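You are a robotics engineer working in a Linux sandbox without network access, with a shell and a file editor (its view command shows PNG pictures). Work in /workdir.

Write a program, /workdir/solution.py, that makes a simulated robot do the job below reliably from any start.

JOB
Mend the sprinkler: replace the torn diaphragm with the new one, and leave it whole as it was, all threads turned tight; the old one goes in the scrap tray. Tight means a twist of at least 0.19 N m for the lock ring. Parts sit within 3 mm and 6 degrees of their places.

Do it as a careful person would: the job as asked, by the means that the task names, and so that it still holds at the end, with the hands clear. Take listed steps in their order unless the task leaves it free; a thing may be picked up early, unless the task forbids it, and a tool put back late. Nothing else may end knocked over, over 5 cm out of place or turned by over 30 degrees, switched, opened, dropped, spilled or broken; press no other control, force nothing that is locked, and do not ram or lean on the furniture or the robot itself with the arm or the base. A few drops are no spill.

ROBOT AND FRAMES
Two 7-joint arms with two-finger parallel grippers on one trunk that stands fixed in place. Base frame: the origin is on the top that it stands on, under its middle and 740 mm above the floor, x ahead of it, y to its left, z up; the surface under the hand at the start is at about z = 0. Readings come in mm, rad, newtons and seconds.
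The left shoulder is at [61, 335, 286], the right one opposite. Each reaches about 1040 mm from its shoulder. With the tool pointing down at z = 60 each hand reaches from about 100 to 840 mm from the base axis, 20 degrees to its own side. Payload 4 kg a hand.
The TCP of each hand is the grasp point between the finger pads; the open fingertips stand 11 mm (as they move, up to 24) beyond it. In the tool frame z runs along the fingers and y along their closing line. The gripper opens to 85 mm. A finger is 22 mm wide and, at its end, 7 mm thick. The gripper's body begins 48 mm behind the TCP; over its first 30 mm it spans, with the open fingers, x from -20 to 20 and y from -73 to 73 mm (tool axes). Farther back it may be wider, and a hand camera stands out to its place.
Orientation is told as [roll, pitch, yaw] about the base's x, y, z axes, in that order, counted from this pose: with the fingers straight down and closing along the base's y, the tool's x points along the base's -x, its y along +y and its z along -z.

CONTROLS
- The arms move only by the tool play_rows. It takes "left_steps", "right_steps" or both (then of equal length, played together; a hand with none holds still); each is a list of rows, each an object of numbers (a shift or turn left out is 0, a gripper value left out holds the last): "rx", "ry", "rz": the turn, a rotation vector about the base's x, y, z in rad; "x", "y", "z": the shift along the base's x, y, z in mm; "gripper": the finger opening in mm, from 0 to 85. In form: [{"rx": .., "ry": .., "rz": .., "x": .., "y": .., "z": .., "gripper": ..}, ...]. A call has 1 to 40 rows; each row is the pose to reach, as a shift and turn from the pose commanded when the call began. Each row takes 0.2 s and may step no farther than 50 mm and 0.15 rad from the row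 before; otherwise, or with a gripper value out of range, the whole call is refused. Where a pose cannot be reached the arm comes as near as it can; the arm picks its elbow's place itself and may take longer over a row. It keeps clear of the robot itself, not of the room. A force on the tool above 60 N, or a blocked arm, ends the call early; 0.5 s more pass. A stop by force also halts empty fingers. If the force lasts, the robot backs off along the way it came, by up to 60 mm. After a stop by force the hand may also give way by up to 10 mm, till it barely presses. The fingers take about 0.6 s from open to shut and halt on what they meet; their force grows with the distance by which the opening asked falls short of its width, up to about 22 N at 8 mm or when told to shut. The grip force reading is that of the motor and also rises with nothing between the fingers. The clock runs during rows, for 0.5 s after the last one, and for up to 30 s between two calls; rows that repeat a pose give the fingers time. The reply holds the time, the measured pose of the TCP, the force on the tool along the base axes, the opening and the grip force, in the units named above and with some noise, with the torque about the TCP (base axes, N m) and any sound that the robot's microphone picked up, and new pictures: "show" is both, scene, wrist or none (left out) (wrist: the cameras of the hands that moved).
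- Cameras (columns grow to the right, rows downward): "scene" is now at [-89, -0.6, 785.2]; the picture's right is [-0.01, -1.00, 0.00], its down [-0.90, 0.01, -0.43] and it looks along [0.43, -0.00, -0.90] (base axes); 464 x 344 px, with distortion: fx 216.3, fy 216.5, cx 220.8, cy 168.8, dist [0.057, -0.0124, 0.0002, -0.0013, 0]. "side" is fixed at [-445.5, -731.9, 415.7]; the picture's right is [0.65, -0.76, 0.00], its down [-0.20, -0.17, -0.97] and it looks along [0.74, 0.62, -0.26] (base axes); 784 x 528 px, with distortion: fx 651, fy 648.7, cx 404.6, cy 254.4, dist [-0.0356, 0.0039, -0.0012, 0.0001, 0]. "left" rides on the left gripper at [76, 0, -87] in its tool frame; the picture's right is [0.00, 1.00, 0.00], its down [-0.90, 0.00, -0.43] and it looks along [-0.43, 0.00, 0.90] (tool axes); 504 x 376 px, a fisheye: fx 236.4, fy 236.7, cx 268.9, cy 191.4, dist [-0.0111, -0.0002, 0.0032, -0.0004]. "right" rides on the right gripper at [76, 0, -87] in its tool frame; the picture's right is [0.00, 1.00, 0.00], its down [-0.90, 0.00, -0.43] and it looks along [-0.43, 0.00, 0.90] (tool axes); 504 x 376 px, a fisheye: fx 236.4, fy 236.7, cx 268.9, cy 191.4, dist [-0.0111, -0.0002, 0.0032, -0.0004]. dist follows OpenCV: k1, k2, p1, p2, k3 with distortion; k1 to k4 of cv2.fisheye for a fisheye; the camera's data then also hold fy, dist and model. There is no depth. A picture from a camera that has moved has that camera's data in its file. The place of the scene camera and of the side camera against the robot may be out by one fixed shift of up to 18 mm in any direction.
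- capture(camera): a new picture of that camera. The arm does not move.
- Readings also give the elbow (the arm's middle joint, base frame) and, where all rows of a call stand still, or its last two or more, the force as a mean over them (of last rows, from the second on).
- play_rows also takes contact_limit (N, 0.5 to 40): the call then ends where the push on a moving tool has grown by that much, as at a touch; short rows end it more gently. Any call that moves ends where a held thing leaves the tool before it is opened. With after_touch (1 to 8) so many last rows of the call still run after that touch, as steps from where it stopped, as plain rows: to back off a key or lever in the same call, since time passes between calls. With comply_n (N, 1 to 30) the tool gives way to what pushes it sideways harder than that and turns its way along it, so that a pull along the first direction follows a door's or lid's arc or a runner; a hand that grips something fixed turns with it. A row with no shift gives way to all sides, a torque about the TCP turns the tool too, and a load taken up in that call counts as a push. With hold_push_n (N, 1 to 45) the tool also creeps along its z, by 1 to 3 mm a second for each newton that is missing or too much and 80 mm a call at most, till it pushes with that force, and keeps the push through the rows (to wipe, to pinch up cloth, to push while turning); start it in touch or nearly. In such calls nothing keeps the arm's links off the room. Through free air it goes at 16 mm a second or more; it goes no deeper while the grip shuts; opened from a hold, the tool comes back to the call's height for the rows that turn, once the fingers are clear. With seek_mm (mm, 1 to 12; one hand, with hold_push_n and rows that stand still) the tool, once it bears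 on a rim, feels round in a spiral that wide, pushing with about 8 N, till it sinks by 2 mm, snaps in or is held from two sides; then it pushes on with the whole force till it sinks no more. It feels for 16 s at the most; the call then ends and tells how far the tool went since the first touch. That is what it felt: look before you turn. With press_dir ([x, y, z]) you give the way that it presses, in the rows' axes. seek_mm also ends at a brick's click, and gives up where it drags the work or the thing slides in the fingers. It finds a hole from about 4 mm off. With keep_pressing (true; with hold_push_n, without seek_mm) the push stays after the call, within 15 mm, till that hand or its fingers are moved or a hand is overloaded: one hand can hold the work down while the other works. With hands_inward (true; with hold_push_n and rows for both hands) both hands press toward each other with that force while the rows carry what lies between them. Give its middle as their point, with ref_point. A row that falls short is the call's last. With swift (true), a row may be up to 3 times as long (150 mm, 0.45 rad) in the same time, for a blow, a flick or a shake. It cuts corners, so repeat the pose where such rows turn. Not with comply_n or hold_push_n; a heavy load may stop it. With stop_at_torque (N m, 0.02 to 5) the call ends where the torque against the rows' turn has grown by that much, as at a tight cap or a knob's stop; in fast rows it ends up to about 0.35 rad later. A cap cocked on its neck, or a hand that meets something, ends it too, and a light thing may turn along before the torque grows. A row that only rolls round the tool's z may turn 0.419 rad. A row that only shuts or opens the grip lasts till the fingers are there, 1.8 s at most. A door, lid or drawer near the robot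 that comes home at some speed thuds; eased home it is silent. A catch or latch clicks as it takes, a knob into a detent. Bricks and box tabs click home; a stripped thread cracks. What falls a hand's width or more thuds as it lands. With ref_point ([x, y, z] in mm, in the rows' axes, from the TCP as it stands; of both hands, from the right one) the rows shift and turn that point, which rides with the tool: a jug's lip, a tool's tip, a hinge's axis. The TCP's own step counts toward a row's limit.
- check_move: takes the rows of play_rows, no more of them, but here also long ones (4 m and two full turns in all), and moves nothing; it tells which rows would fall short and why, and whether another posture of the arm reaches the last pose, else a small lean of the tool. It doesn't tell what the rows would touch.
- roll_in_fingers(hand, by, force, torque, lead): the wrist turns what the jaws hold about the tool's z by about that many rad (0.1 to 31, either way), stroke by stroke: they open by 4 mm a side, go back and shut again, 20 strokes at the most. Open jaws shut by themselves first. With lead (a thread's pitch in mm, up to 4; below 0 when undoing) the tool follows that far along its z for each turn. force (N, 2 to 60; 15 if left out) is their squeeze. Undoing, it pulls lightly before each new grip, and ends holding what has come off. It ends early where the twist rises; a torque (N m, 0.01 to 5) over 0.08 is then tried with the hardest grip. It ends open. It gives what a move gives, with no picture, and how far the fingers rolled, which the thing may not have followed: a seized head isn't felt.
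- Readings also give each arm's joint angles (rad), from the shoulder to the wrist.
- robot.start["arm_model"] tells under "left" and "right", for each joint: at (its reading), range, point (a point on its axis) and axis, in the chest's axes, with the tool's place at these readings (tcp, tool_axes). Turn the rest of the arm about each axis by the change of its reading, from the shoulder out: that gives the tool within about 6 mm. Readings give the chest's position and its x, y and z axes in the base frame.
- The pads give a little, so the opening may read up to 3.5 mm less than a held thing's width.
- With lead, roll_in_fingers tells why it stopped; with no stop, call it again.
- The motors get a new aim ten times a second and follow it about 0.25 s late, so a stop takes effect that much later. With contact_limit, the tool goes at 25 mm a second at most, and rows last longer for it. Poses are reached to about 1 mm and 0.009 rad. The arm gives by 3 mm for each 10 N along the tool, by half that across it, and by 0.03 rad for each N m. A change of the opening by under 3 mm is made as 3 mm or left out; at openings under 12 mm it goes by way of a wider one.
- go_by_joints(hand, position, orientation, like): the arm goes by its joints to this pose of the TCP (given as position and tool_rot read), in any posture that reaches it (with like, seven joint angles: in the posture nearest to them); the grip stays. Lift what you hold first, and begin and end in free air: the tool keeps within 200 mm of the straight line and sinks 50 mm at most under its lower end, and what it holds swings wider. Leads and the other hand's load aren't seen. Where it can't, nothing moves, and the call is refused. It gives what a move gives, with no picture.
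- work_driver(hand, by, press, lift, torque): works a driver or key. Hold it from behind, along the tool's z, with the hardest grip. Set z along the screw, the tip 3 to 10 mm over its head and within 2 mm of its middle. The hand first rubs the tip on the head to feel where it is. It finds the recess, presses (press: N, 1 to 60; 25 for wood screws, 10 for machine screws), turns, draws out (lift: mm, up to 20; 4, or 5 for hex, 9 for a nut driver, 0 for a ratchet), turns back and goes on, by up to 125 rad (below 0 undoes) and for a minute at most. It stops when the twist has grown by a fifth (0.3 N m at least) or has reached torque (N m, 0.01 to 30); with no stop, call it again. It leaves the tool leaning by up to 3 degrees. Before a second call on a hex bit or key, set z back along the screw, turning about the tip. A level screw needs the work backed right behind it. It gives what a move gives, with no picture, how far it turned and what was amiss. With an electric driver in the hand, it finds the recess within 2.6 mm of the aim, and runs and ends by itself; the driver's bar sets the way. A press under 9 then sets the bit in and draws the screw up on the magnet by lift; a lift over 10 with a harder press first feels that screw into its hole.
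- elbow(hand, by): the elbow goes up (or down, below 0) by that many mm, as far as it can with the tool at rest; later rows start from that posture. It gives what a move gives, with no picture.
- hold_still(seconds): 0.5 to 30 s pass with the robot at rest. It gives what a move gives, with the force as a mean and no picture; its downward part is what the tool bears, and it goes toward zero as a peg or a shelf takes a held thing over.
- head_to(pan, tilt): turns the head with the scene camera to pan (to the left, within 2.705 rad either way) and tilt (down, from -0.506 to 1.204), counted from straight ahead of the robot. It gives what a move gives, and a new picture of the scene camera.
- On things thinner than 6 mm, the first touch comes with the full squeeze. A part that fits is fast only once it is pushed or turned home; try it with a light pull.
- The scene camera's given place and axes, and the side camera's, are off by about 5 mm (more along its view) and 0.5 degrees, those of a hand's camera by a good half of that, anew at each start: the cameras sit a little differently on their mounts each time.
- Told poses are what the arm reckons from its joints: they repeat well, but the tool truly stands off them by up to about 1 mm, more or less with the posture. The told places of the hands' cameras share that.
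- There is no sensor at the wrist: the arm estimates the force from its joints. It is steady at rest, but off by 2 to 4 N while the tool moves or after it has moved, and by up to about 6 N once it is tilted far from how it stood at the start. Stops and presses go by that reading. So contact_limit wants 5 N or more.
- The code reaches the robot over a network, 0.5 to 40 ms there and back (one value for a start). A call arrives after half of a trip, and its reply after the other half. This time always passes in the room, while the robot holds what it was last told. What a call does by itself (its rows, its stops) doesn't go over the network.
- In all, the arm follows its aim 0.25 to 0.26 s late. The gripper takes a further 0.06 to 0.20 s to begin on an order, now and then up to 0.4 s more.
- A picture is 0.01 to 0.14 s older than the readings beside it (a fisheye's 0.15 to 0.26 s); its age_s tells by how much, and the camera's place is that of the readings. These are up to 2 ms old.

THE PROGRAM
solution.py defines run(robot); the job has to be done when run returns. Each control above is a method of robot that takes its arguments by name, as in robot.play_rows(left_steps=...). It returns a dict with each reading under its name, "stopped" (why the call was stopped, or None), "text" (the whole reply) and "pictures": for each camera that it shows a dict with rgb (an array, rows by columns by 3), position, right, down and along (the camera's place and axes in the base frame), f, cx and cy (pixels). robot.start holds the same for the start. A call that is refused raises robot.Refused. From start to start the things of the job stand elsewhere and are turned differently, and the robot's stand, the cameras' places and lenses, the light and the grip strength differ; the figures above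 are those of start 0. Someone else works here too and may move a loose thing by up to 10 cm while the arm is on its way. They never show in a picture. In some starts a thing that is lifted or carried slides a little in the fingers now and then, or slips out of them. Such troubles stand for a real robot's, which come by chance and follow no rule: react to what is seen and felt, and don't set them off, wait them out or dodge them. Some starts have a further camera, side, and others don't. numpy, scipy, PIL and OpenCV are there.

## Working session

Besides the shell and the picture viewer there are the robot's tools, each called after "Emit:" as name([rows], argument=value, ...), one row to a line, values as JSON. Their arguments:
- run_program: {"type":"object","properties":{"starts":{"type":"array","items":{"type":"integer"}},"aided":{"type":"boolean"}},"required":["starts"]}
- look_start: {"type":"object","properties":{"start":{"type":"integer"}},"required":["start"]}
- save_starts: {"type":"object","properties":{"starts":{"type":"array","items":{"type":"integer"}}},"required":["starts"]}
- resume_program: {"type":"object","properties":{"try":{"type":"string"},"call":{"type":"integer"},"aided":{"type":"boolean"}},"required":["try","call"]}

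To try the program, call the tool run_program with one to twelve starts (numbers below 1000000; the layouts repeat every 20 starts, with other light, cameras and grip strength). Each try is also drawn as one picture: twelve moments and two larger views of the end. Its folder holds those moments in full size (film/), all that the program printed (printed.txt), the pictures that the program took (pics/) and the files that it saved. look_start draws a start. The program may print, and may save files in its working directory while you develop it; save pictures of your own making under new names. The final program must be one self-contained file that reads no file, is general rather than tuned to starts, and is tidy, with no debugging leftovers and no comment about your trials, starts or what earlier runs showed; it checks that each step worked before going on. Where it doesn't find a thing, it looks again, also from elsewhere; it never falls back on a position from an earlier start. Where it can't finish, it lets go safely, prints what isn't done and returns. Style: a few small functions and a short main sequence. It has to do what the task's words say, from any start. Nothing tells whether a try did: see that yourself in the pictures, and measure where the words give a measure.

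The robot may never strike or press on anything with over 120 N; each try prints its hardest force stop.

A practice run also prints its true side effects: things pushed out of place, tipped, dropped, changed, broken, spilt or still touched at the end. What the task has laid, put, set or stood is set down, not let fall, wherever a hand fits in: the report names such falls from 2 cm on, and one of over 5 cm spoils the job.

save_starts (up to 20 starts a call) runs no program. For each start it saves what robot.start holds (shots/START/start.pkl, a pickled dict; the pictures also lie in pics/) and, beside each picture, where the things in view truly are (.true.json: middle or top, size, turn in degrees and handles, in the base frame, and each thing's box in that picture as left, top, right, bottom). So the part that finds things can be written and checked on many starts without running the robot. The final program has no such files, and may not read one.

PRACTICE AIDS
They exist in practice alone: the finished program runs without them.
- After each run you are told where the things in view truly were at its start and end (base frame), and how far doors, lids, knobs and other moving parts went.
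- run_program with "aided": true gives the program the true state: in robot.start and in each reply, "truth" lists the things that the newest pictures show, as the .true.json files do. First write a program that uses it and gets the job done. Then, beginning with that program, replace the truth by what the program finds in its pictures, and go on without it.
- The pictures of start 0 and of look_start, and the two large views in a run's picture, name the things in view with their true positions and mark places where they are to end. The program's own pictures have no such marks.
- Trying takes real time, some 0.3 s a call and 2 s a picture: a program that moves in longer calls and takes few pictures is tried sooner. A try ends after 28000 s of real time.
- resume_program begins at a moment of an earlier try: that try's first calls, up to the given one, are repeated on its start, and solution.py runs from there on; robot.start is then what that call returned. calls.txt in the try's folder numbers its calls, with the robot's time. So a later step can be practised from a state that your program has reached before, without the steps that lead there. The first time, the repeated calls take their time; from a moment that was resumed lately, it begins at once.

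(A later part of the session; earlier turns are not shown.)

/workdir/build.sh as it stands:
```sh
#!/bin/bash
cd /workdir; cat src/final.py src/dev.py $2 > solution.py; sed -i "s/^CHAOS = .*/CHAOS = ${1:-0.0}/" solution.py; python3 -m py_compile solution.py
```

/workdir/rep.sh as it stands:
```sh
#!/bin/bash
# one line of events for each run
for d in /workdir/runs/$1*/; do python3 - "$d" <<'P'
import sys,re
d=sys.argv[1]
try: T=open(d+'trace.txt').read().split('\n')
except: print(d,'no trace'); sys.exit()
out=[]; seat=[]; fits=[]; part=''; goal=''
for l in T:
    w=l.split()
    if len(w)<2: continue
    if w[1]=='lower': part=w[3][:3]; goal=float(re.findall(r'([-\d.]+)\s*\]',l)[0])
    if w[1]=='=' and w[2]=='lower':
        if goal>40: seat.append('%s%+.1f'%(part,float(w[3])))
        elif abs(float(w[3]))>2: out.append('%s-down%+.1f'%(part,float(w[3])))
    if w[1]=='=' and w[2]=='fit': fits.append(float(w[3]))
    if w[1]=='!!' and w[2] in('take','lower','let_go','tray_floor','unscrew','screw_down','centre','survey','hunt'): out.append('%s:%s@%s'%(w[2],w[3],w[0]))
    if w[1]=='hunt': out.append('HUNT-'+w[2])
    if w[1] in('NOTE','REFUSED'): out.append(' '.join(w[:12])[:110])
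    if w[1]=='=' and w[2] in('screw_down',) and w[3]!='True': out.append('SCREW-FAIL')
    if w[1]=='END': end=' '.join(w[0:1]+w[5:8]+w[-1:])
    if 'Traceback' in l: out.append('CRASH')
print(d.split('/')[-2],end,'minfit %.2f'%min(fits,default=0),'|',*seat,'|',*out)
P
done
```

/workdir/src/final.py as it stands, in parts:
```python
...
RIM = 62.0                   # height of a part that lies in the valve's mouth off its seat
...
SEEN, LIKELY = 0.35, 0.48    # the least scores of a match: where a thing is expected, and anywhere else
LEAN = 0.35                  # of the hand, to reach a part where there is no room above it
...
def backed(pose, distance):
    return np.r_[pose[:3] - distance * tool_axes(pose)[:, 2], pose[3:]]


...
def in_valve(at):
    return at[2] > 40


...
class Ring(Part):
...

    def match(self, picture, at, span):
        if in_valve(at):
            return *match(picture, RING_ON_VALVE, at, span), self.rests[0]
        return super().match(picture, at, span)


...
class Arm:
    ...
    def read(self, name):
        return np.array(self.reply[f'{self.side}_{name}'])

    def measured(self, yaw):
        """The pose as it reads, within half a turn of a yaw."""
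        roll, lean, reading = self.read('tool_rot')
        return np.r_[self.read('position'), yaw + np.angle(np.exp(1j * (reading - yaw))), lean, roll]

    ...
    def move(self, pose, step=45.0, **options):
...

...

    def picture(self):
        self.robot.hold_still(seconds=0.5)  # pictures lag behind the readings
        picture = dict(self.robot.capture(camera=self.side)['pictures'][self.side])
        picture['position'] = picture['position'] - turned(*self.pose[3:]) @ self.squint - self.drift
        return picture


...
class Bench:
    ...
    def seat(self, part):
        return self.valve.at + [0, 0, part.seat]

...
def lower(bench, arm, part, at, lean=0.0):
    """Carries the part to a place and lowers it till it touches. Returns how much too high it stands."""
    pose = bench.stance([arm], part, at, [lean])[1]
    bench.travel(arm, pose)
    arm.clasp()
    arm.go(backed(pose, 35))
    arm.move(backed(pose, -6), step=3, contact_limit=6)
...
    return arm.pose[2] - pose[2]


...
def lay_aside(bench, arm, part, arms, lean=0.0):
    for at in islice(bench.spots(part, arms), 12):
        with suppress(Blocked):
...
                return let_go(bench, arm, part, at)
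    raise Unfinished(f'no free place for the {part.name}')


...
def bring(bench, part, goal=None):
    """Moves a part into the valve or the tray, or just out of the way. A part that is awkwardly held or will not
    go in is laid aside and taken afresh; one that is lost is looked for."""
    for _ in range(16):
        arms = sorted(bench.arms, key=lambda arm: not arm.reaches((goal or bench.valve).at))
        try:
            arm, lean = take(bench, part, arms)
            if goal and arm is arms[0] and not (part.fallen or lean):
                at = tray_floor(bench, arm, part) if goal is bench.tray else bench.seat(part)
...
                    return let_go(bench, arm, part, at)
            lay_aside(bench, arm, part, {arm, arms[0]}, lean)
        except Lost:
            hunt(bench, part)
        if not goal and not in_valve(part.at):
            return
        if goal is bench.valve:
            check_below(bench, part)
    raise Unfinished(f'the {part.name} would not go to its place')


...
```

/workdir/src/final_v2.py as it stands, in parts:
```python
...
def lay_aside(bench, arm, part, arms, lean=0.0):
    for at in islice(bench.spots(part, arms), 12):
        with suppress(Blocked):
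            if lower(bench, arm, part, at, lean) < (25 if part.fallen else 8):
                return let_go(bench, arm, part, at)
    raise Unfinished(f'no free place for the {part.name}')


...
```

Emit:
resume_program(try="040_start162", call=177, aided=true)

```text
start 162: the program ran to its end; ended at 307 s after 4 calls; force stops 0; side effects: none; picture: runs/044_start162/film.png
truly, at the start (base frame, mm): diaphragm middle [45.0, -194.0, 11.0], turned -76.0 degrees; valve bonnet middle [160.0, 20.0, 80.0], turned -90.0 degrees; lock ring middle [160.0, 20.0, 60.0], turned -90.0 degrees; valve scrap top [285.0, -180.0, 4.0], turned -90.0 degrees; leaflet middle [453.0, 60.0, 133.0], turned -90.0 degrees
truly, at the end (base frame, mm): diaphragm middle [160.0, 19.0, 69.0], turned 42.0 degrees; valve spring middle [179.0, -220.0, 8.0], turned 33.0 degrees; valve bonnet middle [280.0, -60.0, 19.0], turned -87.0 degrees; lock ring middle [280.0, 20.0, 10.0], turned -146.0 degrees; torn diaphragm middle [287.0, -179.0, 15.0], turned -109.0 degrees; valve scrap top [285.0, -180.0, 4.0], turned -90.0 degrees; scrap tray middle [285.0, -180.0, 11.0], turned -90.0 degrees; leaflet middle [453.0, 60.0, 133.0], turned -90.0 degrees
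293.7 [159.9, 20.0, 92.5] [2.1, -0.1, 0.8] 12.5  the force on the tool changed by as much as was asked; the commanded pose now l []
304.4 [161.0, 20.8, 87.6] [1.1, 0.4, 1.6] 12.5 it sank and bears again, or is held from two sides; the commanded pose is now th ['the left tool went since the first touch: [0.7, 0.9, -3.6]']
[('diaphragm', [160.0, 19.0, 69.0], 0, [58.0, 80.0])]
```

Emit:
resume_program(try="041_start174", call=201, aided=true)

```text
start 174: the program ran to its end; ended at 342 s after 4 calls; force stops 0; side effects: none; picture: runs/045_start174/film.png
truly, at the start (base frame, mm): diaphragm middle [402.0, 147.0, 11.0], turned 45.0 degrees; valve bonnet middle [260.0, 120.0, 80.0], turned -90.0 degrees; lock ring middle [260.0, 120.0, 60.0], turned -90.0 degrees; valve scrap top [385.0, -80.0, 4.0], turned -90.0 degrees; scrap tray middle [385.0, -80.0, 11.0], turned -90.0 degrees; leaflet middle [597.0, 97.0, 133.0], turned -85.0 degrees
truly, at the end (base frame, mm): diaphragm middle [260.0, 121.0, 69.0], turned 131.0 degrees; valve spring middle [400.0, 240.0, 8.0], turned -81.0 degrees; valve bonnet middle [213.0, -192.0, 19.0], turned -54.0 degrees; lock ring middle [379.0, 60.0, 10.0], turned -133.0 degrees; torn diaphragm middle [384.0, -79.0, 15.0], turned -70.0 degrees; valve scrap top [385.0, -80.0, 4.0], turned -90.0 degrees; scrap tray middle [385.0, -80.0, 11.0], turned -90.0 degrees; leaflet middle [597.0, 97.0, 133.0], turned -85.0 degrees; long divider middle [331.0, -810.0, 24.0], turned -90.0 degrees; long divider middle [298.0, -810.0, 24.0], turned -90.0 degrees; short divider middle [265.0, -810.0, 24.0], turned -90.0 degrees; short divider middle [232.0, -810.0, 24.0], turned -90.0 degrees; slotted block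 middle [265.0, -810.0, 9.0], turned -90.0 degrees; name plate middle [199.0, -810.0, 25.0], turned -90.0 degrees
332.4 [260.2, 120.0, 91.9] [2.3, 0.6, 1.6] 12.5  the force on the tool changed by as much as was asked; the commanded pose now l []
340.3 [259.4, 121.9, 88.0] [1.1, 0.9, 2.2] 12.5 it sank and bears again, or is held from two sides; the commanded pose is now th ['the left tool went since the first touch: [-0.7, 1.8, -3.8]']
[('diaphragm', [260.0, 121.0, 69.0], 0, [58.0, 80.0])]
```

Emit:
resume_program(try="033_start112", call=247, aided=true)

```text
start 112: the program ran to its end; ended at 416 s after 4 calls; force stops 0; side effects: none; picture: runs/046_start112/film.png
truly, at the start (base frame, mm): diaphragm middle [96.0, -23.0, 11.0], turned -164.0 degrees; valve bonnet middle [210.0, 20.0, 80.0], turned -90.0 degrees; lock ring middle [210.0, 20.0, 60.0], turned -90.0 degrees; valve scrap top [335.0, -180.0, 4.0], turned -90.0 degrees; leaflet middle [449.0, 121.0, 133.0], turned -96.0 degrees; scrap tray middle [335.0, -180.0, 11.0], turned -90.0 degrees
truly, at the end (base frame, mm): diaphragm middle [210.0, 20.0, 69.0], turned -61.0 degrees; valve spring middle [209.0, 20.0, 81.0], turned -95.0 degrees; valve bonnet middle [100.0, -120.0, 19.0], turned -93.0 degrees; lock ring middle [200.0, -240.0, 10.0], turned -93.0 degrees; torn diaphragm middle [336.0, -178.0, 15.0], turned -95.0 degrees; valve scrap top [335.0, -181.0, 4.0], turned -90.0 degrees; leaflet middle [449.0, 121.0, 133.0], turned -96.0 degrees; scrap tray middle [335.0, -181.0, 11.0], turned -90.0 degrees
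409.5 [210.3, 20.1, 104.1] [-0.9, 0.0, 0.1] 13.6  the force on the tool changed by as much as was asked; the commanded pose now l []
414.5 [209.4, 19.0, 96.5] [2.0, 0.3, 3.2] 13.6 it sank and bears again, or is held from two sides; the commanded pose is now th ['the left tool went since the first touch: [-1.3, -0.5, -7.1]']
[('diaphragm', [210.0, 20.0, 69.0], 0, [58.0, 80.0]), ('valve spring', [209.0, 20.0, 81.0], 0, [73.0, 89.0])]
```

```bash
cd /workdir && python3 - <<'E'
s=open('src/final.py').read()
def rep(a,b):
    global s
    assert s.count(a)==1,a
    s=s.replace(a,b)
if 'feel_round' not in s:
    rep('''    def picture(self):
''','''    def feel_round(self):
        """Presses lightly and circles, till what the hand holds sinks into its seat."""
        self.move(self.pose, hold_push_n=6, seek_mm=3)
        self.pose = self.measured(self.pose[3])

    def picture(self):
''')
    rep('''    arm.move(backed(pose, -6), step=3, contact_limit=6)
    return''','''    arm.move(backed(pose, -6), step=3, contact_limit=6)
    if in_valve(at) and arm.pose[2] > pose[2] + part.slack:
        arm.feel_round()
    return''')
    rep("< (25 if part.fallen else 8):","< (25 if part.fallen else SLIDE):")
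    rep("< (part.slack if in_valve(at) else 8):","< (part.slack if in_valve(at) else SLIDE):")
    rep("    slack = 10.0  # its thread","    slack = SLIDE  # its thread")
    rep('''SEEN, LIKELY =''','''SLIDE = 11.0                 # the most that a part is taken to have slid in the fingers
SEEN, LIKELY =''')
    open('src/final.py','w').write(s)
E
grep -n "feel_round\|SLIDE" src/final.py; awk 'length>120{print FILENAME": "FNR}' src/final.py; ./build.sh && echo built
```

```text
19:SLIDE = 11.0                 # the most that a part is taken to have slid in the fingers
236:    slack = SLIDE  # its thread may have taken hold, and screwing it down tells whether it sits
455:    def feel_round(self):
809:        arm.feel_round()
824:            if lower(bench, arm, part, at, lean) < (25 if part.fallen else SLIDE):
872:                if lower(bench, arm, part, at) < (part.slack if in_valve(at) else SLIDE):
built
```

Emit:
run_program(starts=[181,183,185,187,188,189,190,192,193,196,198,206], aided=true)

```text
start 181: the program ran to its end; ended at 491 s after 298 calls; force stops 0; side effects: none; picture: runs/047_start181/film.png
truly, at the start (base frame, mm): diaphragm middle [171.0, -133.0, 11.0], turned -86.0 degrees; valve bonnet middle [260.0, 120.0, 80.0], turned -90.0 degrees; lock ring middle [260.0, 120.0, 60.0], turned -90.0 degrees; valve scrap top [385.0, -80.0, 4.0], turned -90.0 degrees; scrap tray middle [385.0, -80.0, 11.0], turned -90.0 degrees; leaflet middle [604.0, 216.0, 133.0], turned -87.0 degrees
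truly, at the end (base frame, mm): diaphragm middle [260.0, 120.0, 69.0], turned -90.0 degrees; valve bonnet middle [260.0, 121.0, 80.0], turned -90.0 degrees; lock ring middle [260.0, 120.0, 60.0], turned 38.0 degrees; torn diaphragm middle [384.0, -79.0, 15.0], turned -70.0 degrees; valve scrap top [385.0, -80.0, 4.0], turned -90.0 degrees; long divider middle [331.0, -810.0, 24.0], turned -90.0 degrees; long divider middle [298.0, -810.0, 24.0], turned -90.0 degrees; short divider middle [265.0, -810.0, 24.0], turned -90.0 degrees; short divider middle [232.0, -810.0, 24.0], turned -90.0 degrees; slotted block middle [265.0, -810.0, 9.0], turned -90.0 degrees; name plate middle [199.0, -810.0, 25.0], turned -90.0 degrees

start 183: the program ran to its end; ended at 502 s after 308 calls; force stops 0; side effects: none; picture: runs/047_start183/film.png
truly, at the start (base frame, mm): diaphragm middle [230.0, 127.0, 11.0], turned 146.0 degrees; valve bonnet middle [420.0, 40.0, 80.0], turned 180.0 degrees; lock ring middle [420.0, 40.0, 60.0], turned 180.0 degrees; valve scrap top [220.0, -85.0, 4.0], turned 180.0 degrees; leaflet middle [538.0, -237.0, 133.0], turned 172.0 degrees; scrap tray middle [220.0, -85.0, 11.0], turned 180.0 degrees
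truly, at the end (base frame, mm): diaphragm middle [420.0, 40.0, 69.0], turned -135.0 degrees; valve bonnet middle [420.0, 40.0, 80.0], turned 180.0 degrees; lock ring middle [420.0, 40.0, 60.0], turned -48.0 degrees; torn diaphragm middle [221.0, -86.0, 15.0], turned -178.0 degrees; valve scrap top [220.0, -85.0, 4.0], turned 180.0 degrees

start 185: the program ran to its end; ended at 506 s after 322 calls; force stops 0; side effects: none; picture: runs/047_start185/film.png
truly, at the start (base frame, mm): diaphragm middle [200.0, -81.0, 11.0], turned -101.0 degrees; valve bonnet middle [310.0, 70.0, 80.0], turned -90.0 degrees; lock ring middle [310.0, 70.0, 60.0], turned -90.0 degrees; valve scrap top [435.0, -130.0, 4.0], turned -90.0 degrees; leaflet middle [628.0, 159.0, 133.0], turned -87.0 degrees; scrap tray middle [435.0, -130.0, 11.0], turned -90.0 degrees
truly, at the end (base frame, mm): diaphragm middle [310.0, 70.0, 69.0], turned 10.0 degrees; valve bonnet middle [310.0, 70.0, 80.0], turned -90.0 degrees; lock ring middle [310.0, 70.0, 60.0], turned 40.0 degrees; torn diaphragm middle [433.0, -129.0, 15.0], turned -70.0 degrees; valve scrap top [435.0, -130.0, 4.0], turned -90.0 degrees

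start 187: the program ran to its end; ended at 499 s after 295 calls; force stops 0; side effects: none; picture: runs/047_start187/film.png
truly, at the start (base frame, mm): diaphragm middle [108.0, -150.0, 11.0], turned 24.0 degrees; valve bonnet middle [160.0, 70.0, 80.0], turned -90.0 degrees; lock ring middle [160.0, 70.0, 60.0], turned -90.0 degrees; valve scrap top [245.0, -157.0, 4.0], turned 92.0 degrees; leaflet middle [477.0, 46.0, 133.0], turned -101.0 degrees; scrap tray middle [245.0, -157.0, 11.0], turned 92.0 degrees
truly, at the end (base frame, mm): diaphragm middle [160.0, 70.0, 69.0], turned 99.0 degrees; valve bonnet middle [160.0, 70.0, 80.0], turned -90.0 degrees; lock ring middle [160.0, 70.0, 60.0], turned 39.0 degrees; torn diaphragm middle [245.0, -156.0, 15.0], turned -90.0 degrees; valve scrap top [245.0, -157.0, 4.0], turned 92.0 degrees

start 188: the program ran to its end; ended at 500 s after 299 calls; force stops 0; side effects: none; picture: runs/047_start188/film.png
truly, at the start (base frame, mm): diaphragm middle [375.0, -18.0, 11.0], turned 102.0 degrees; valve bonnet middle [260.0, 70.0, 80.0], turned -90.0 degrees; lock ring middle [260.0, 70.0, 60.0], turned -90.0 degrees; valve scrap top [385.0, -130.0, 4.0], turned -90.0 degrees; leaflet middle [594.0, 126.0, 133.0], turned -95.0 degrees; scrap tray middle [385.0, -130.0, 11.0], turned -90.0 degrees
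truly, at the end (base frame, mm): diaphragm middle [261.0, 70.0, 69.0], turned 104.0 degrees; valve bonnet middle [260.0, 70.0, 80.0], turned -89.0 degrees; lock ring middle [260.0, 70.0, 60.0], turned 42.0 degrees; torn diaphragm middle [384.0, -131.0, 15.0], turned -57.0 degrees; valve scrap top [385.0, -130.0, 4.0], turned -90.0 degrees

start 189: the program ran to its end; ended at 492 s after 286 calls; force stops 0; side effects: none; picture: runs/047_start189/film.png
truly, at the start (base frame, mm): diaphragm middle [130.0, -79.0, 11.0], turned -21.0 degrees; valve bonnet middle [310.0, 70.0, 80.0], turned -90.0 degrees; lock ring middle [310.0, 70.0, 60.0], turned -90.0 degrees; valve scrap top [435.0, -130.0, 4.0], turned -90.0 degrees; leaflet middle [579.0, 182.0, 133.0], turned -103.0 degrees; scrap tray middle [435.0, -130.0, 11.0], turned -90.0 degrees
truly, at the end (base frame, mm): diaphragm middle [309.0, 70.0, 69.0], turned 91.0 degrees; valve bonnet middle [310.0, 70.0, 80.0], turned -90.0 degrees; lock ring middle [310.0, 70.0, 60.0], turned 43.0 degrees; torn diaphragm middle [434.0, -130.0, 15.0], turned -69.0 degrees; valve scrap top [435.0, -130.0, 4.0], turned -90.0 degrees

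start 190: the program ran to its end; ended at 495 s after 297 calls; force stops 0; side effects: none; picture: runs/047_start190/film.png
truly, at the start (base frame, mm): diaphragm middle [200.0, -131.0, 11.0], turned -171.0 degrees; valve bonnet middle [260.0, 70.0, 80.0], turned -90.0 degrees; lock ring middle [260.0, 70.0, 60.0], turned -90.0 degrees; valve scrap top [385.0, -130.0, 4.0], turned -90.0 degrees; leaflet middle [574.0, 204.0, 133.0], turned -87.0 degrees; scrap tray middle [385.0, -130.0, 11.0], turned -90.0 degrees
truly, at the end (base frame, mm): diaphragm middle [260.0, 71.0, 69.0], turned -108.0 degrees; valve bonnet middle [260.0, 70.0, 80.0], turned -88.0 degrees; lock ring middle [260.0, 70.0, 60.0], turned 37.0 degrees; torn diaphragm middle [385.0, -130.0, 15.0], turned -57.0 degrees; valve scrap top [385.0, -131.0, 4.0], turned -90.0 degrees

start 192: the program ran to its end; ended at 1116 s after 481 calls; force stops 0; side effects: none; picture: runs/047_start192/film.png
truly, at the start (base frame, mm): diaphragm middle [96.0, -23.0, 11.0], turned -164.0 degrees; valve bonnet middle [210.0, 20.0, 80.0], turned -90.0 degrees; lock ring middle [210.0, 20.0, 60.0], turned -90.0 degrees; valve scrap top [335.0, -180.0, 4.0], turned -90.0 degrees; leaflet middle [449.0, 121.0, 133.0], turned -96.0 degrees; scrap tray middle [335.0, -180.0, 11.0], turned -90.0 degrees
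truly, at the end (base frame, mm): diaphragm middle [96.0, -23.0, 11.0], turned -164.0 degrees; valve bonnet middle [308.0, -43.0, 19.0], turned 46.0 degrees; lock ring middle [200.0, -240.0, 10.0], turned -89.0 degrees; torn diaphragm middle [210.0, 20.0, 69.0], turned -90.0 degrees; valve scrap top [335.0, -180.0, 4.0], turned -90.0 degrees
Stopped: the bonnet is nowhere to be seen and reached. Not done: lay the bonnet aside; lay the spring aside; put the torn diaphragm in the tray; fit the new diaphragm; fit the spring; fit the bonnet; screw the lock ring tight

start 193: the program ran to its end; ended at 490 s after 295 calls; force stops 0; side effects: none; picture: runs/047_start193/film.png
truly, at the start (base frame, mm): diaphragm middle [305.0, 40.0, 11.0], turned -101.0 degrees; valve bonnet middle [210.0, 70.0, 80.0], turned -90.0 degrees; lock ring middle [210.0, 70.0, 60.0], turned -90.0 degrees; valve scrap top [285.0, -196.0, 4.0], turned 86.0 degrees; leaflet middle [534.0, 85.0, 133.0], turned -86.0 degrees; scrap tray middle [285.0, -196.0, 11.0], turned 86.0 degrees
truly, at the end (base frame, mm): diaphragm middle [210.0, 70.0, 69.0], turned -121.0 degrees; valve bonnet middle [210.0, 70.0, 80.0], turned -90.0 degrees; lock ring middle [210.0, 70.0, 60.0], turned 42.0 degrees; torn diaphragm middle [283.0, -195.0, 15.0], turned -54.0 degrees; valve scrap top [285.0, -196.0, 4.0], turned 86.0 degrees

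start 196: the program ran to its end; ended at 643 s after 434 calls; force stops 0; side effects: none; picture: runs/047_start196/film.png
truly, at the start (base frame, mm): diaphragm middle [39.0, -170.0, 11.0], turned -80.0 degrees; valve bonnet middle [110.0, 20.0, 80.0], turned -90.0 degrees; lock ring middle [110.0, 20.0, 60.0], turned -90.0 degrees; valve scrap top [235.0, -180.0, 4.0], turned -90.0 degrees; leaflet middle [429.0, -19.0, 133.0], turned -86.0 degrees
truly, at the end (base frame, mm): valve bonnet middle [110.0, 20.0, 80.0], turned -91.0 degrees; lock ring middle [110.0, 20.0, 60.0], turned -86.0 degrees; torn diaphragm middle [234.0, -179.0, 15.0], turned -89.0 degrees; valve scrap top [235.0, -181.0, 4.0], turned -90.0 degrees

start 198: the program ran to its end; ended at 1 s after 1 calls; force stops 0; side effects: none; picture: runs/047_start198/film.png
truly, at the start (base frame, mm): diaphragm middle [-5.0, -208.0, 11.0], turned -109.0 degrees; valve bonnet middle [110.0, -30.0, 80.0], turned -90.0 degrees; lock ring middle [110.0, -30.0, 60.0], turned -90.0 degrees; valve scrap top [235.0, -230.0, 4.0], turned -90.0 degrees; leaflet middle [320.0, 86.0, 133.0], turned -94.0 degrees; scrap tray middle [235.0, -230.0, 11.0], turned -90.0 degrees
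truly, at the end (base frame, mm): diaphragm middle [-5.0, -208.0, 11.0], turned -109.0 degrees; valve bonnet middle [110.0, -30.0, 80.0], turned -90.0 degrees; lock ring middle [110.0, -30.0, 60.0], turned -90.0 degrees; valve scrap top [235.0, -230.0, 4.0], turned -90.0 degrees; leaflet middle [320.0, 86.0, 133.0], turned -94.0 degrees; scrap tray middle [235.0, -230.0, 11.0], turned -90.0 degrees
Stopped: the left arm fell short. Not done: find the things; unscrew the lock ring; lay the lock ring aside; lay the bonnet aside; lay the spring aside; put the torn diaphragm in the tray; fit the new diaphragm; fit the spring; fit the bonnet; screw the lock ring tight

start 206: the program ran to its end; ended at 607 s after 364 calls; force stops 0; side effects: none; picture: runs/047_start206/film.png
truly, at the start (base frame, mm): diaphragm middle [155.0, -85.0, 11.0], turned -78.0 degrees; valve bonnet middle [160.0, 120.0, 80.0], turned -90.0 degrees; lock ring middle [160.0, 120.0, 60.0], turned -90.0 degrees; valve scrap top [285.0, -80.0, 4.0], turned -90.0 degrees; leaflet middle [445.0, 257.0, 133.0], turned -94.0 degrees; scrap tray middle [285.0, -80.0, 11.0], turned -90.0 degrees
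truly, at the end (base frame, mm): diaphragm middle [160.0, 120.0, 69.0], turned 108.0 degrees; valve bonnet middle [160.0, 119.0, 80.0], turned -96.0 degrees; lock ring middle [160.0, 120.0, 60.0], turned 41.0 degrees; torn diaphragm middle [286.0, -80.0, 15.0], turned -97.0 degrees; valve scrap top [285.0, -80.0, 4.0], turned -90.0 degrees; long divider middle [231.0, -810.0, 24.0], turned -90.0 degrees
```

```bash
cd /workdir; N=$(ls runs | tail -1 | cut -c1-3); ./rep.sh $N | cut -c1-330; cat runs/${N}_start*/printed.txt | head; grep -h -B2 "\[6, 3\]" runs/${N}_*/trace.txt | grep "#" | cut -c1-150
```

```text
047_start181 490.9 [260.17 120.09 0. left minfit 0.46 | new+0.1 spr-2.4 bon-0.2 loc-0.5 |
047_start183 502.1 [419.87 40.21 0. right minfit 0.52 | new+0.2 spr-2.1 bon+0.3 loc+0.5 |
047_start185 506.1 [310.17 69.92 0. left minfit 0.62 | new+0.2 spr-1.8 bon-0.3 loc-0.1 |
047_start187 499.4 [160.01 69.85 0. left minfit 0.59 | new-0.4 spr-2.7 bon+0.1 loc-0.3 | bon-down+4.4
047_start188 499.6 [259.86 69.87 0. left minfit 0.53 | new-0.5 spr-2.4 bon-0.6 loc+0.2 | 302.1 NOTE play_rows ['the left tool went since the first touch: [1.2,
047_start189 492.1 [309.82 69.54 0. left minfit 0.60 | new+0.0 spr-2.5 bon-0.2 loc+0.7 | 290.2 NOTE play_rows ['the left tool went since the first touch: [-1.5,
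047_start190 494.6 [260.02 69.71 0. left minfit 0.56 | new-0.4 spr-2.8 bon-0.1 loc+0.5 |
047_start192 1115.8 [210.32 19.95 0. left minfit 0.64 | | take:Lost@202.3 HUNT-bonnet hunt:Unfinished@1098.4
047_start193 490.3 [210.16 70.31 0. left minfit 0.50 | new+0.3 spr-1.9 bon-0.1 loc+0.3 |
047_start196 642.6 [109.78 19.9 0. left minfit 0.53 | new+0.1 spr-2.5 bon-0.4 loc-0.2 |
047_start198 1.5 None squint [array([0., left minfit 0.00 | | 1.5 NOTE play_rows ['left hand out of reach, approached as far as
047_start206 607.3 [159.76 119.88 0. right minfit 0.11 | new+0.3 spr-2.7 bon-0.1 loc-0.3 | take:Lost@371.8 HUNT-spring
Stopped: the bonnet is nowhere to be seen and reached. Not done: lay the bonnet aside; lay the spring aside; put the torn diaphragm in the tray; fit the new diaphragm; fit the spring; fit the bonnet; screw the lock ring tight
Stopped: the left arm fell short. Not done: find the things; unscrew the lock ring; lay the lock ring aside; lay the bonnet aside; lay the spring aside; put the torn diaphragm in the tray; fit the new diaphragm; fit the spring; fit the bonnet; screw the lock ring tight
 289.6     . #177 [6]  STOP the force on the tool  [260.1  70.6  90.3] yaw 1.923 w 12.2 F [ 0.9  1.8 -0.8] Tz 0.16
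 302.1     . #178 [6, 3]  STOP it sank and bears agai [261.1  70.4  87. ] yaw 1.956 w 12.2 F [-0.9  2.4  1.4] Tz -0.03
 282.4     . #164 [6]  STOP the force on the tool  [310.   69.6  91.6] yaw 2.033 w 12.2 F [ 0.5  0.  -0.5] Tz 0.03
 290.2     . #165 [6, 3]  STOP it sank and bears agai [308.3  70.8  87.5] yaw 2.060 w 12.2 F [ 0.4 -0.4 -0.4] Tz 0.0
```

```bash
cd /workdir && cat runs/047_start198/trace.txt | cut -c1-330; echo; awk '$1>=180 && $1<=262' runs/047_start192/trace.txt | grep -v "way_out\|VIA" | cut -c1-190 | head -40; echo; tail -32 runs/047_start196/trace.txt | cut -c1-140
```

```text
   1.5 NOTE play_rows ['left hand out of reach, approached as far as the arm can: row 3 (row 3: joint 6 at its end (1 is at the shoulder); short by 13.0 mm and 0.0 rad)']
   1.5 leave 
   1.5 END cpu 0 valve None squint [array([0., 0., 0.]), array([0., 0., 0.])] left

 184.3       . #88 [6]  STOP the force on the tool  [ 200.  -240.4   22.6] yaw 2.562 w 58.8 F [-0.9  0.4  1.1] Tz -0.03
 184.3     = lower 0.60
 184.3     let_go  left lock ring [ 200. -240.    0.]
 185.6       sight  left lock ring [ 200.   -240.4    22.6     2.56    0.      0.  ]
 187.6         PIC 7 #92 left dia[96, -23, 0] bon[210, 21, 61] rin[200, -240, 0] tra[335, -180, 0]
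 187.6         = fit 0.85 [ 200.75 -241.09    0.  ] 
 187.6 bring  bonnet
 187.6   take  bonnet (left,right)
 196.6     . #98 [10]   [210.   20.3  96. ] yaw 1.723 w 48.5 F [-1.4 -1.3  0.1] Tz 0.11
 200.9     . #101   STOP the held thing left th [210.1  20.1 165.2] yaw 1.723 w 14.8 F [0.8 1.  0.1] Tz -0.14
 202.3   !! take Lost 
 202.3   hunt  bonnet
 207.0     PIC 8 #108 left dia[96, -23, 0] bon[308, -43, -11]/100 rin[200, -240, 0] torn[210, 20, 58] tra[335, -180, 0]
 207.0     = best (0.75,[308.74 -43.2    0.  ],2.36,tilt98) (0.71,[307.52 -42.19   0.  ],2.36,tilt98)
 222.4     PIC 9 #114 left dia[96, -23, 0] bon[308, -43, -11]/100 rin[200, -240, 0] torn[210, 20, 58] tra[335, -180, 0]
 222.4     = best (0.80,[307.97 -42.26   0.  ],2.36,tilt98) (0.29,[310.99   4.82   0.  ],3.14,tilt98)
 252.6     PIC 10 #127 right dia[96, -23, 0] bon[308, -43, -11]/100 rin[200, -240, 0] torn[210, 20, 58] tra[335, -180, 0]
 252.6     = best (0.35,[283.25 152.     0.  ],0.00,tilt98) (0.35,[283.39 111.99   0.  ],0.00,tilt98)

 581.8     . #395 72.0   [109.8  19.9  74. ] yaw 2.930 w 72.0 F [0.7 0.2 0.2] Tz 0.05
 585.3     . #397 0.0   [109.8  19.8  74.6] yaw -2.601 w 59.9 F [ 0.3  0.3 -0.8] Tz 0.11
 587.0     . #398 [0.42]   [109.8  19.9  74.3] yaw 2.930 w 59.9 F [-0.2  0.1 -1.1] Tz 0.08
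 588.1     . #399 72.0   [109.7  19.9  73.9] yaw 2.930 w 72.0 F [-0.2 -0.3 -1.1] Tz 0.1
 591.2     . #401 0.0   [110.3  20.2  73.9] yaw -2.600 w 59.9 F [ 0.2  0.5 -0.8] Tz 0.14
 593.6     . #402 [0.42]   [110.3  19.9  73.6] yaw 2.932 w 59.9 F [-0.3  0.  -3.2] Tz 0.12
 595.7     . #403 72.0   [110.4  19.6  74.5] yaw 2.932 w 72.0 F [-0.6  0.6  0.3] Tz 0.12
 599.2     . #405 0.0   [110.   19.9  75.5] yaw -2.606 w 59.9 F [0.8 1.2 1.6] Tz 0.15
 600.9     . #406 [0.42]   [110.   19.8  75.1] yaw 2.928 w 59.9 F [-0.5  1.2  3.4] Tz 0.11
 602.2     . #407 72.0   [110.2  19.8  74.5] yaw 2.928 w 72.0 F [ 1.2  0.5 -0.3] Tz 0.13
 605.8     . #409 0.0   [110.   20.1  75. ] yaw -2.604 w 59.6 F [0.1 0.  0.9] Tz 0.04
 607.5     . #410 [0.42]   [110.   20.   74.6] yaw 2.925 w 59.6 F [0.8 0.6 3.6] Tz 0.25
 608.8     . #411 72.0   [110.   20.   74.5] yaw 2.928 w 71.6 F [ 1.2  0.1 -0.5] Tz 0.1
 612.4     . #413 0.0   [110.2  20.3  74.2] yaw -2.601 w 59.2 F [-1.1  3.3 -0.3] Tz 0.12
 614.1     . #414 [0.42]   [110.3  19.6  73.8] yaw 2.929 w 59.2 F [0.2 0.4 0.4] Tz 0.15
 615.2     . #415 72.0   [110.3  19.6  73.7] yaw 2.929 w 72.4 F [ 0.2 -0.3  0.1] Tz 0.15
 618.7     . #417 0.0   [110.2  20.   73.6] yaw -2.607 w 59.2 F [ 1.8  1.3 -0.1] Tz 0.14
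 620.4     . #418 [0.42]   [110.2  19.8  73.2] yaw 2.929 w 58.9 F [-1.8  0.9  0.4] Tz 0.05
 621.5     . #419 72.0   [110.2  19.8  73.2] yaw 2.929 w 72.4 F [-1.6  1.   0. ] Tz 0.04
 624.9     . #421 0.0   [110.4  20.2  73.3] yaw -2.602 w 58.9 F [0.1 3.  0.4] Tz 0.11
 627.0     . #422 [0.42]  STOP the torque grew by the [109.6  20.   73.6] yaw 2.986 w 59.2 F [-0.3  2.5  0.4] Tz -0.11
 627.0     twist_home left [109.78  19.9   58.  ] 2.93
 627.7       . #423    [109.6  20.   73.6] yaw 2.984 w 59.2 F [-2.8  1.2 -1.2] Tz 0.31
 628.5       . #424    [109.6  20.   73.6] yaw 2.974 w 59.2 F [-2.3  1.7 -1.4] Tz 0.53
 628.5     = twist_home True
 629.8     . #425 72.0   [110.7  20.   73.2] yaw 2.956 w 72.4 F [ 0.3  0.9 -1.6] Tz 0.16
 629.8   = screw_down True
 631.7   PIC 20 #428 left dia[110, 20, 58] bon[110, 20, 61] rin[110, 20, 50] torn[234, -179, 4] tra[235, -181, 0]
 631.7   = fit 0.56 [109.31  19.93   0.  ]
 631.7 leave 
 633.6   = way_out ([109.78  19.9  165.     2.95   0.     0.  ],[120.     0.   165.     2.95   0.     0.  ])
 642.6 END cpu 16 valve [109.78  19.9    0.  ] squint [array([-1.49, -0.9 ,  0.  ]), array([0., 0., 0.])] left
```

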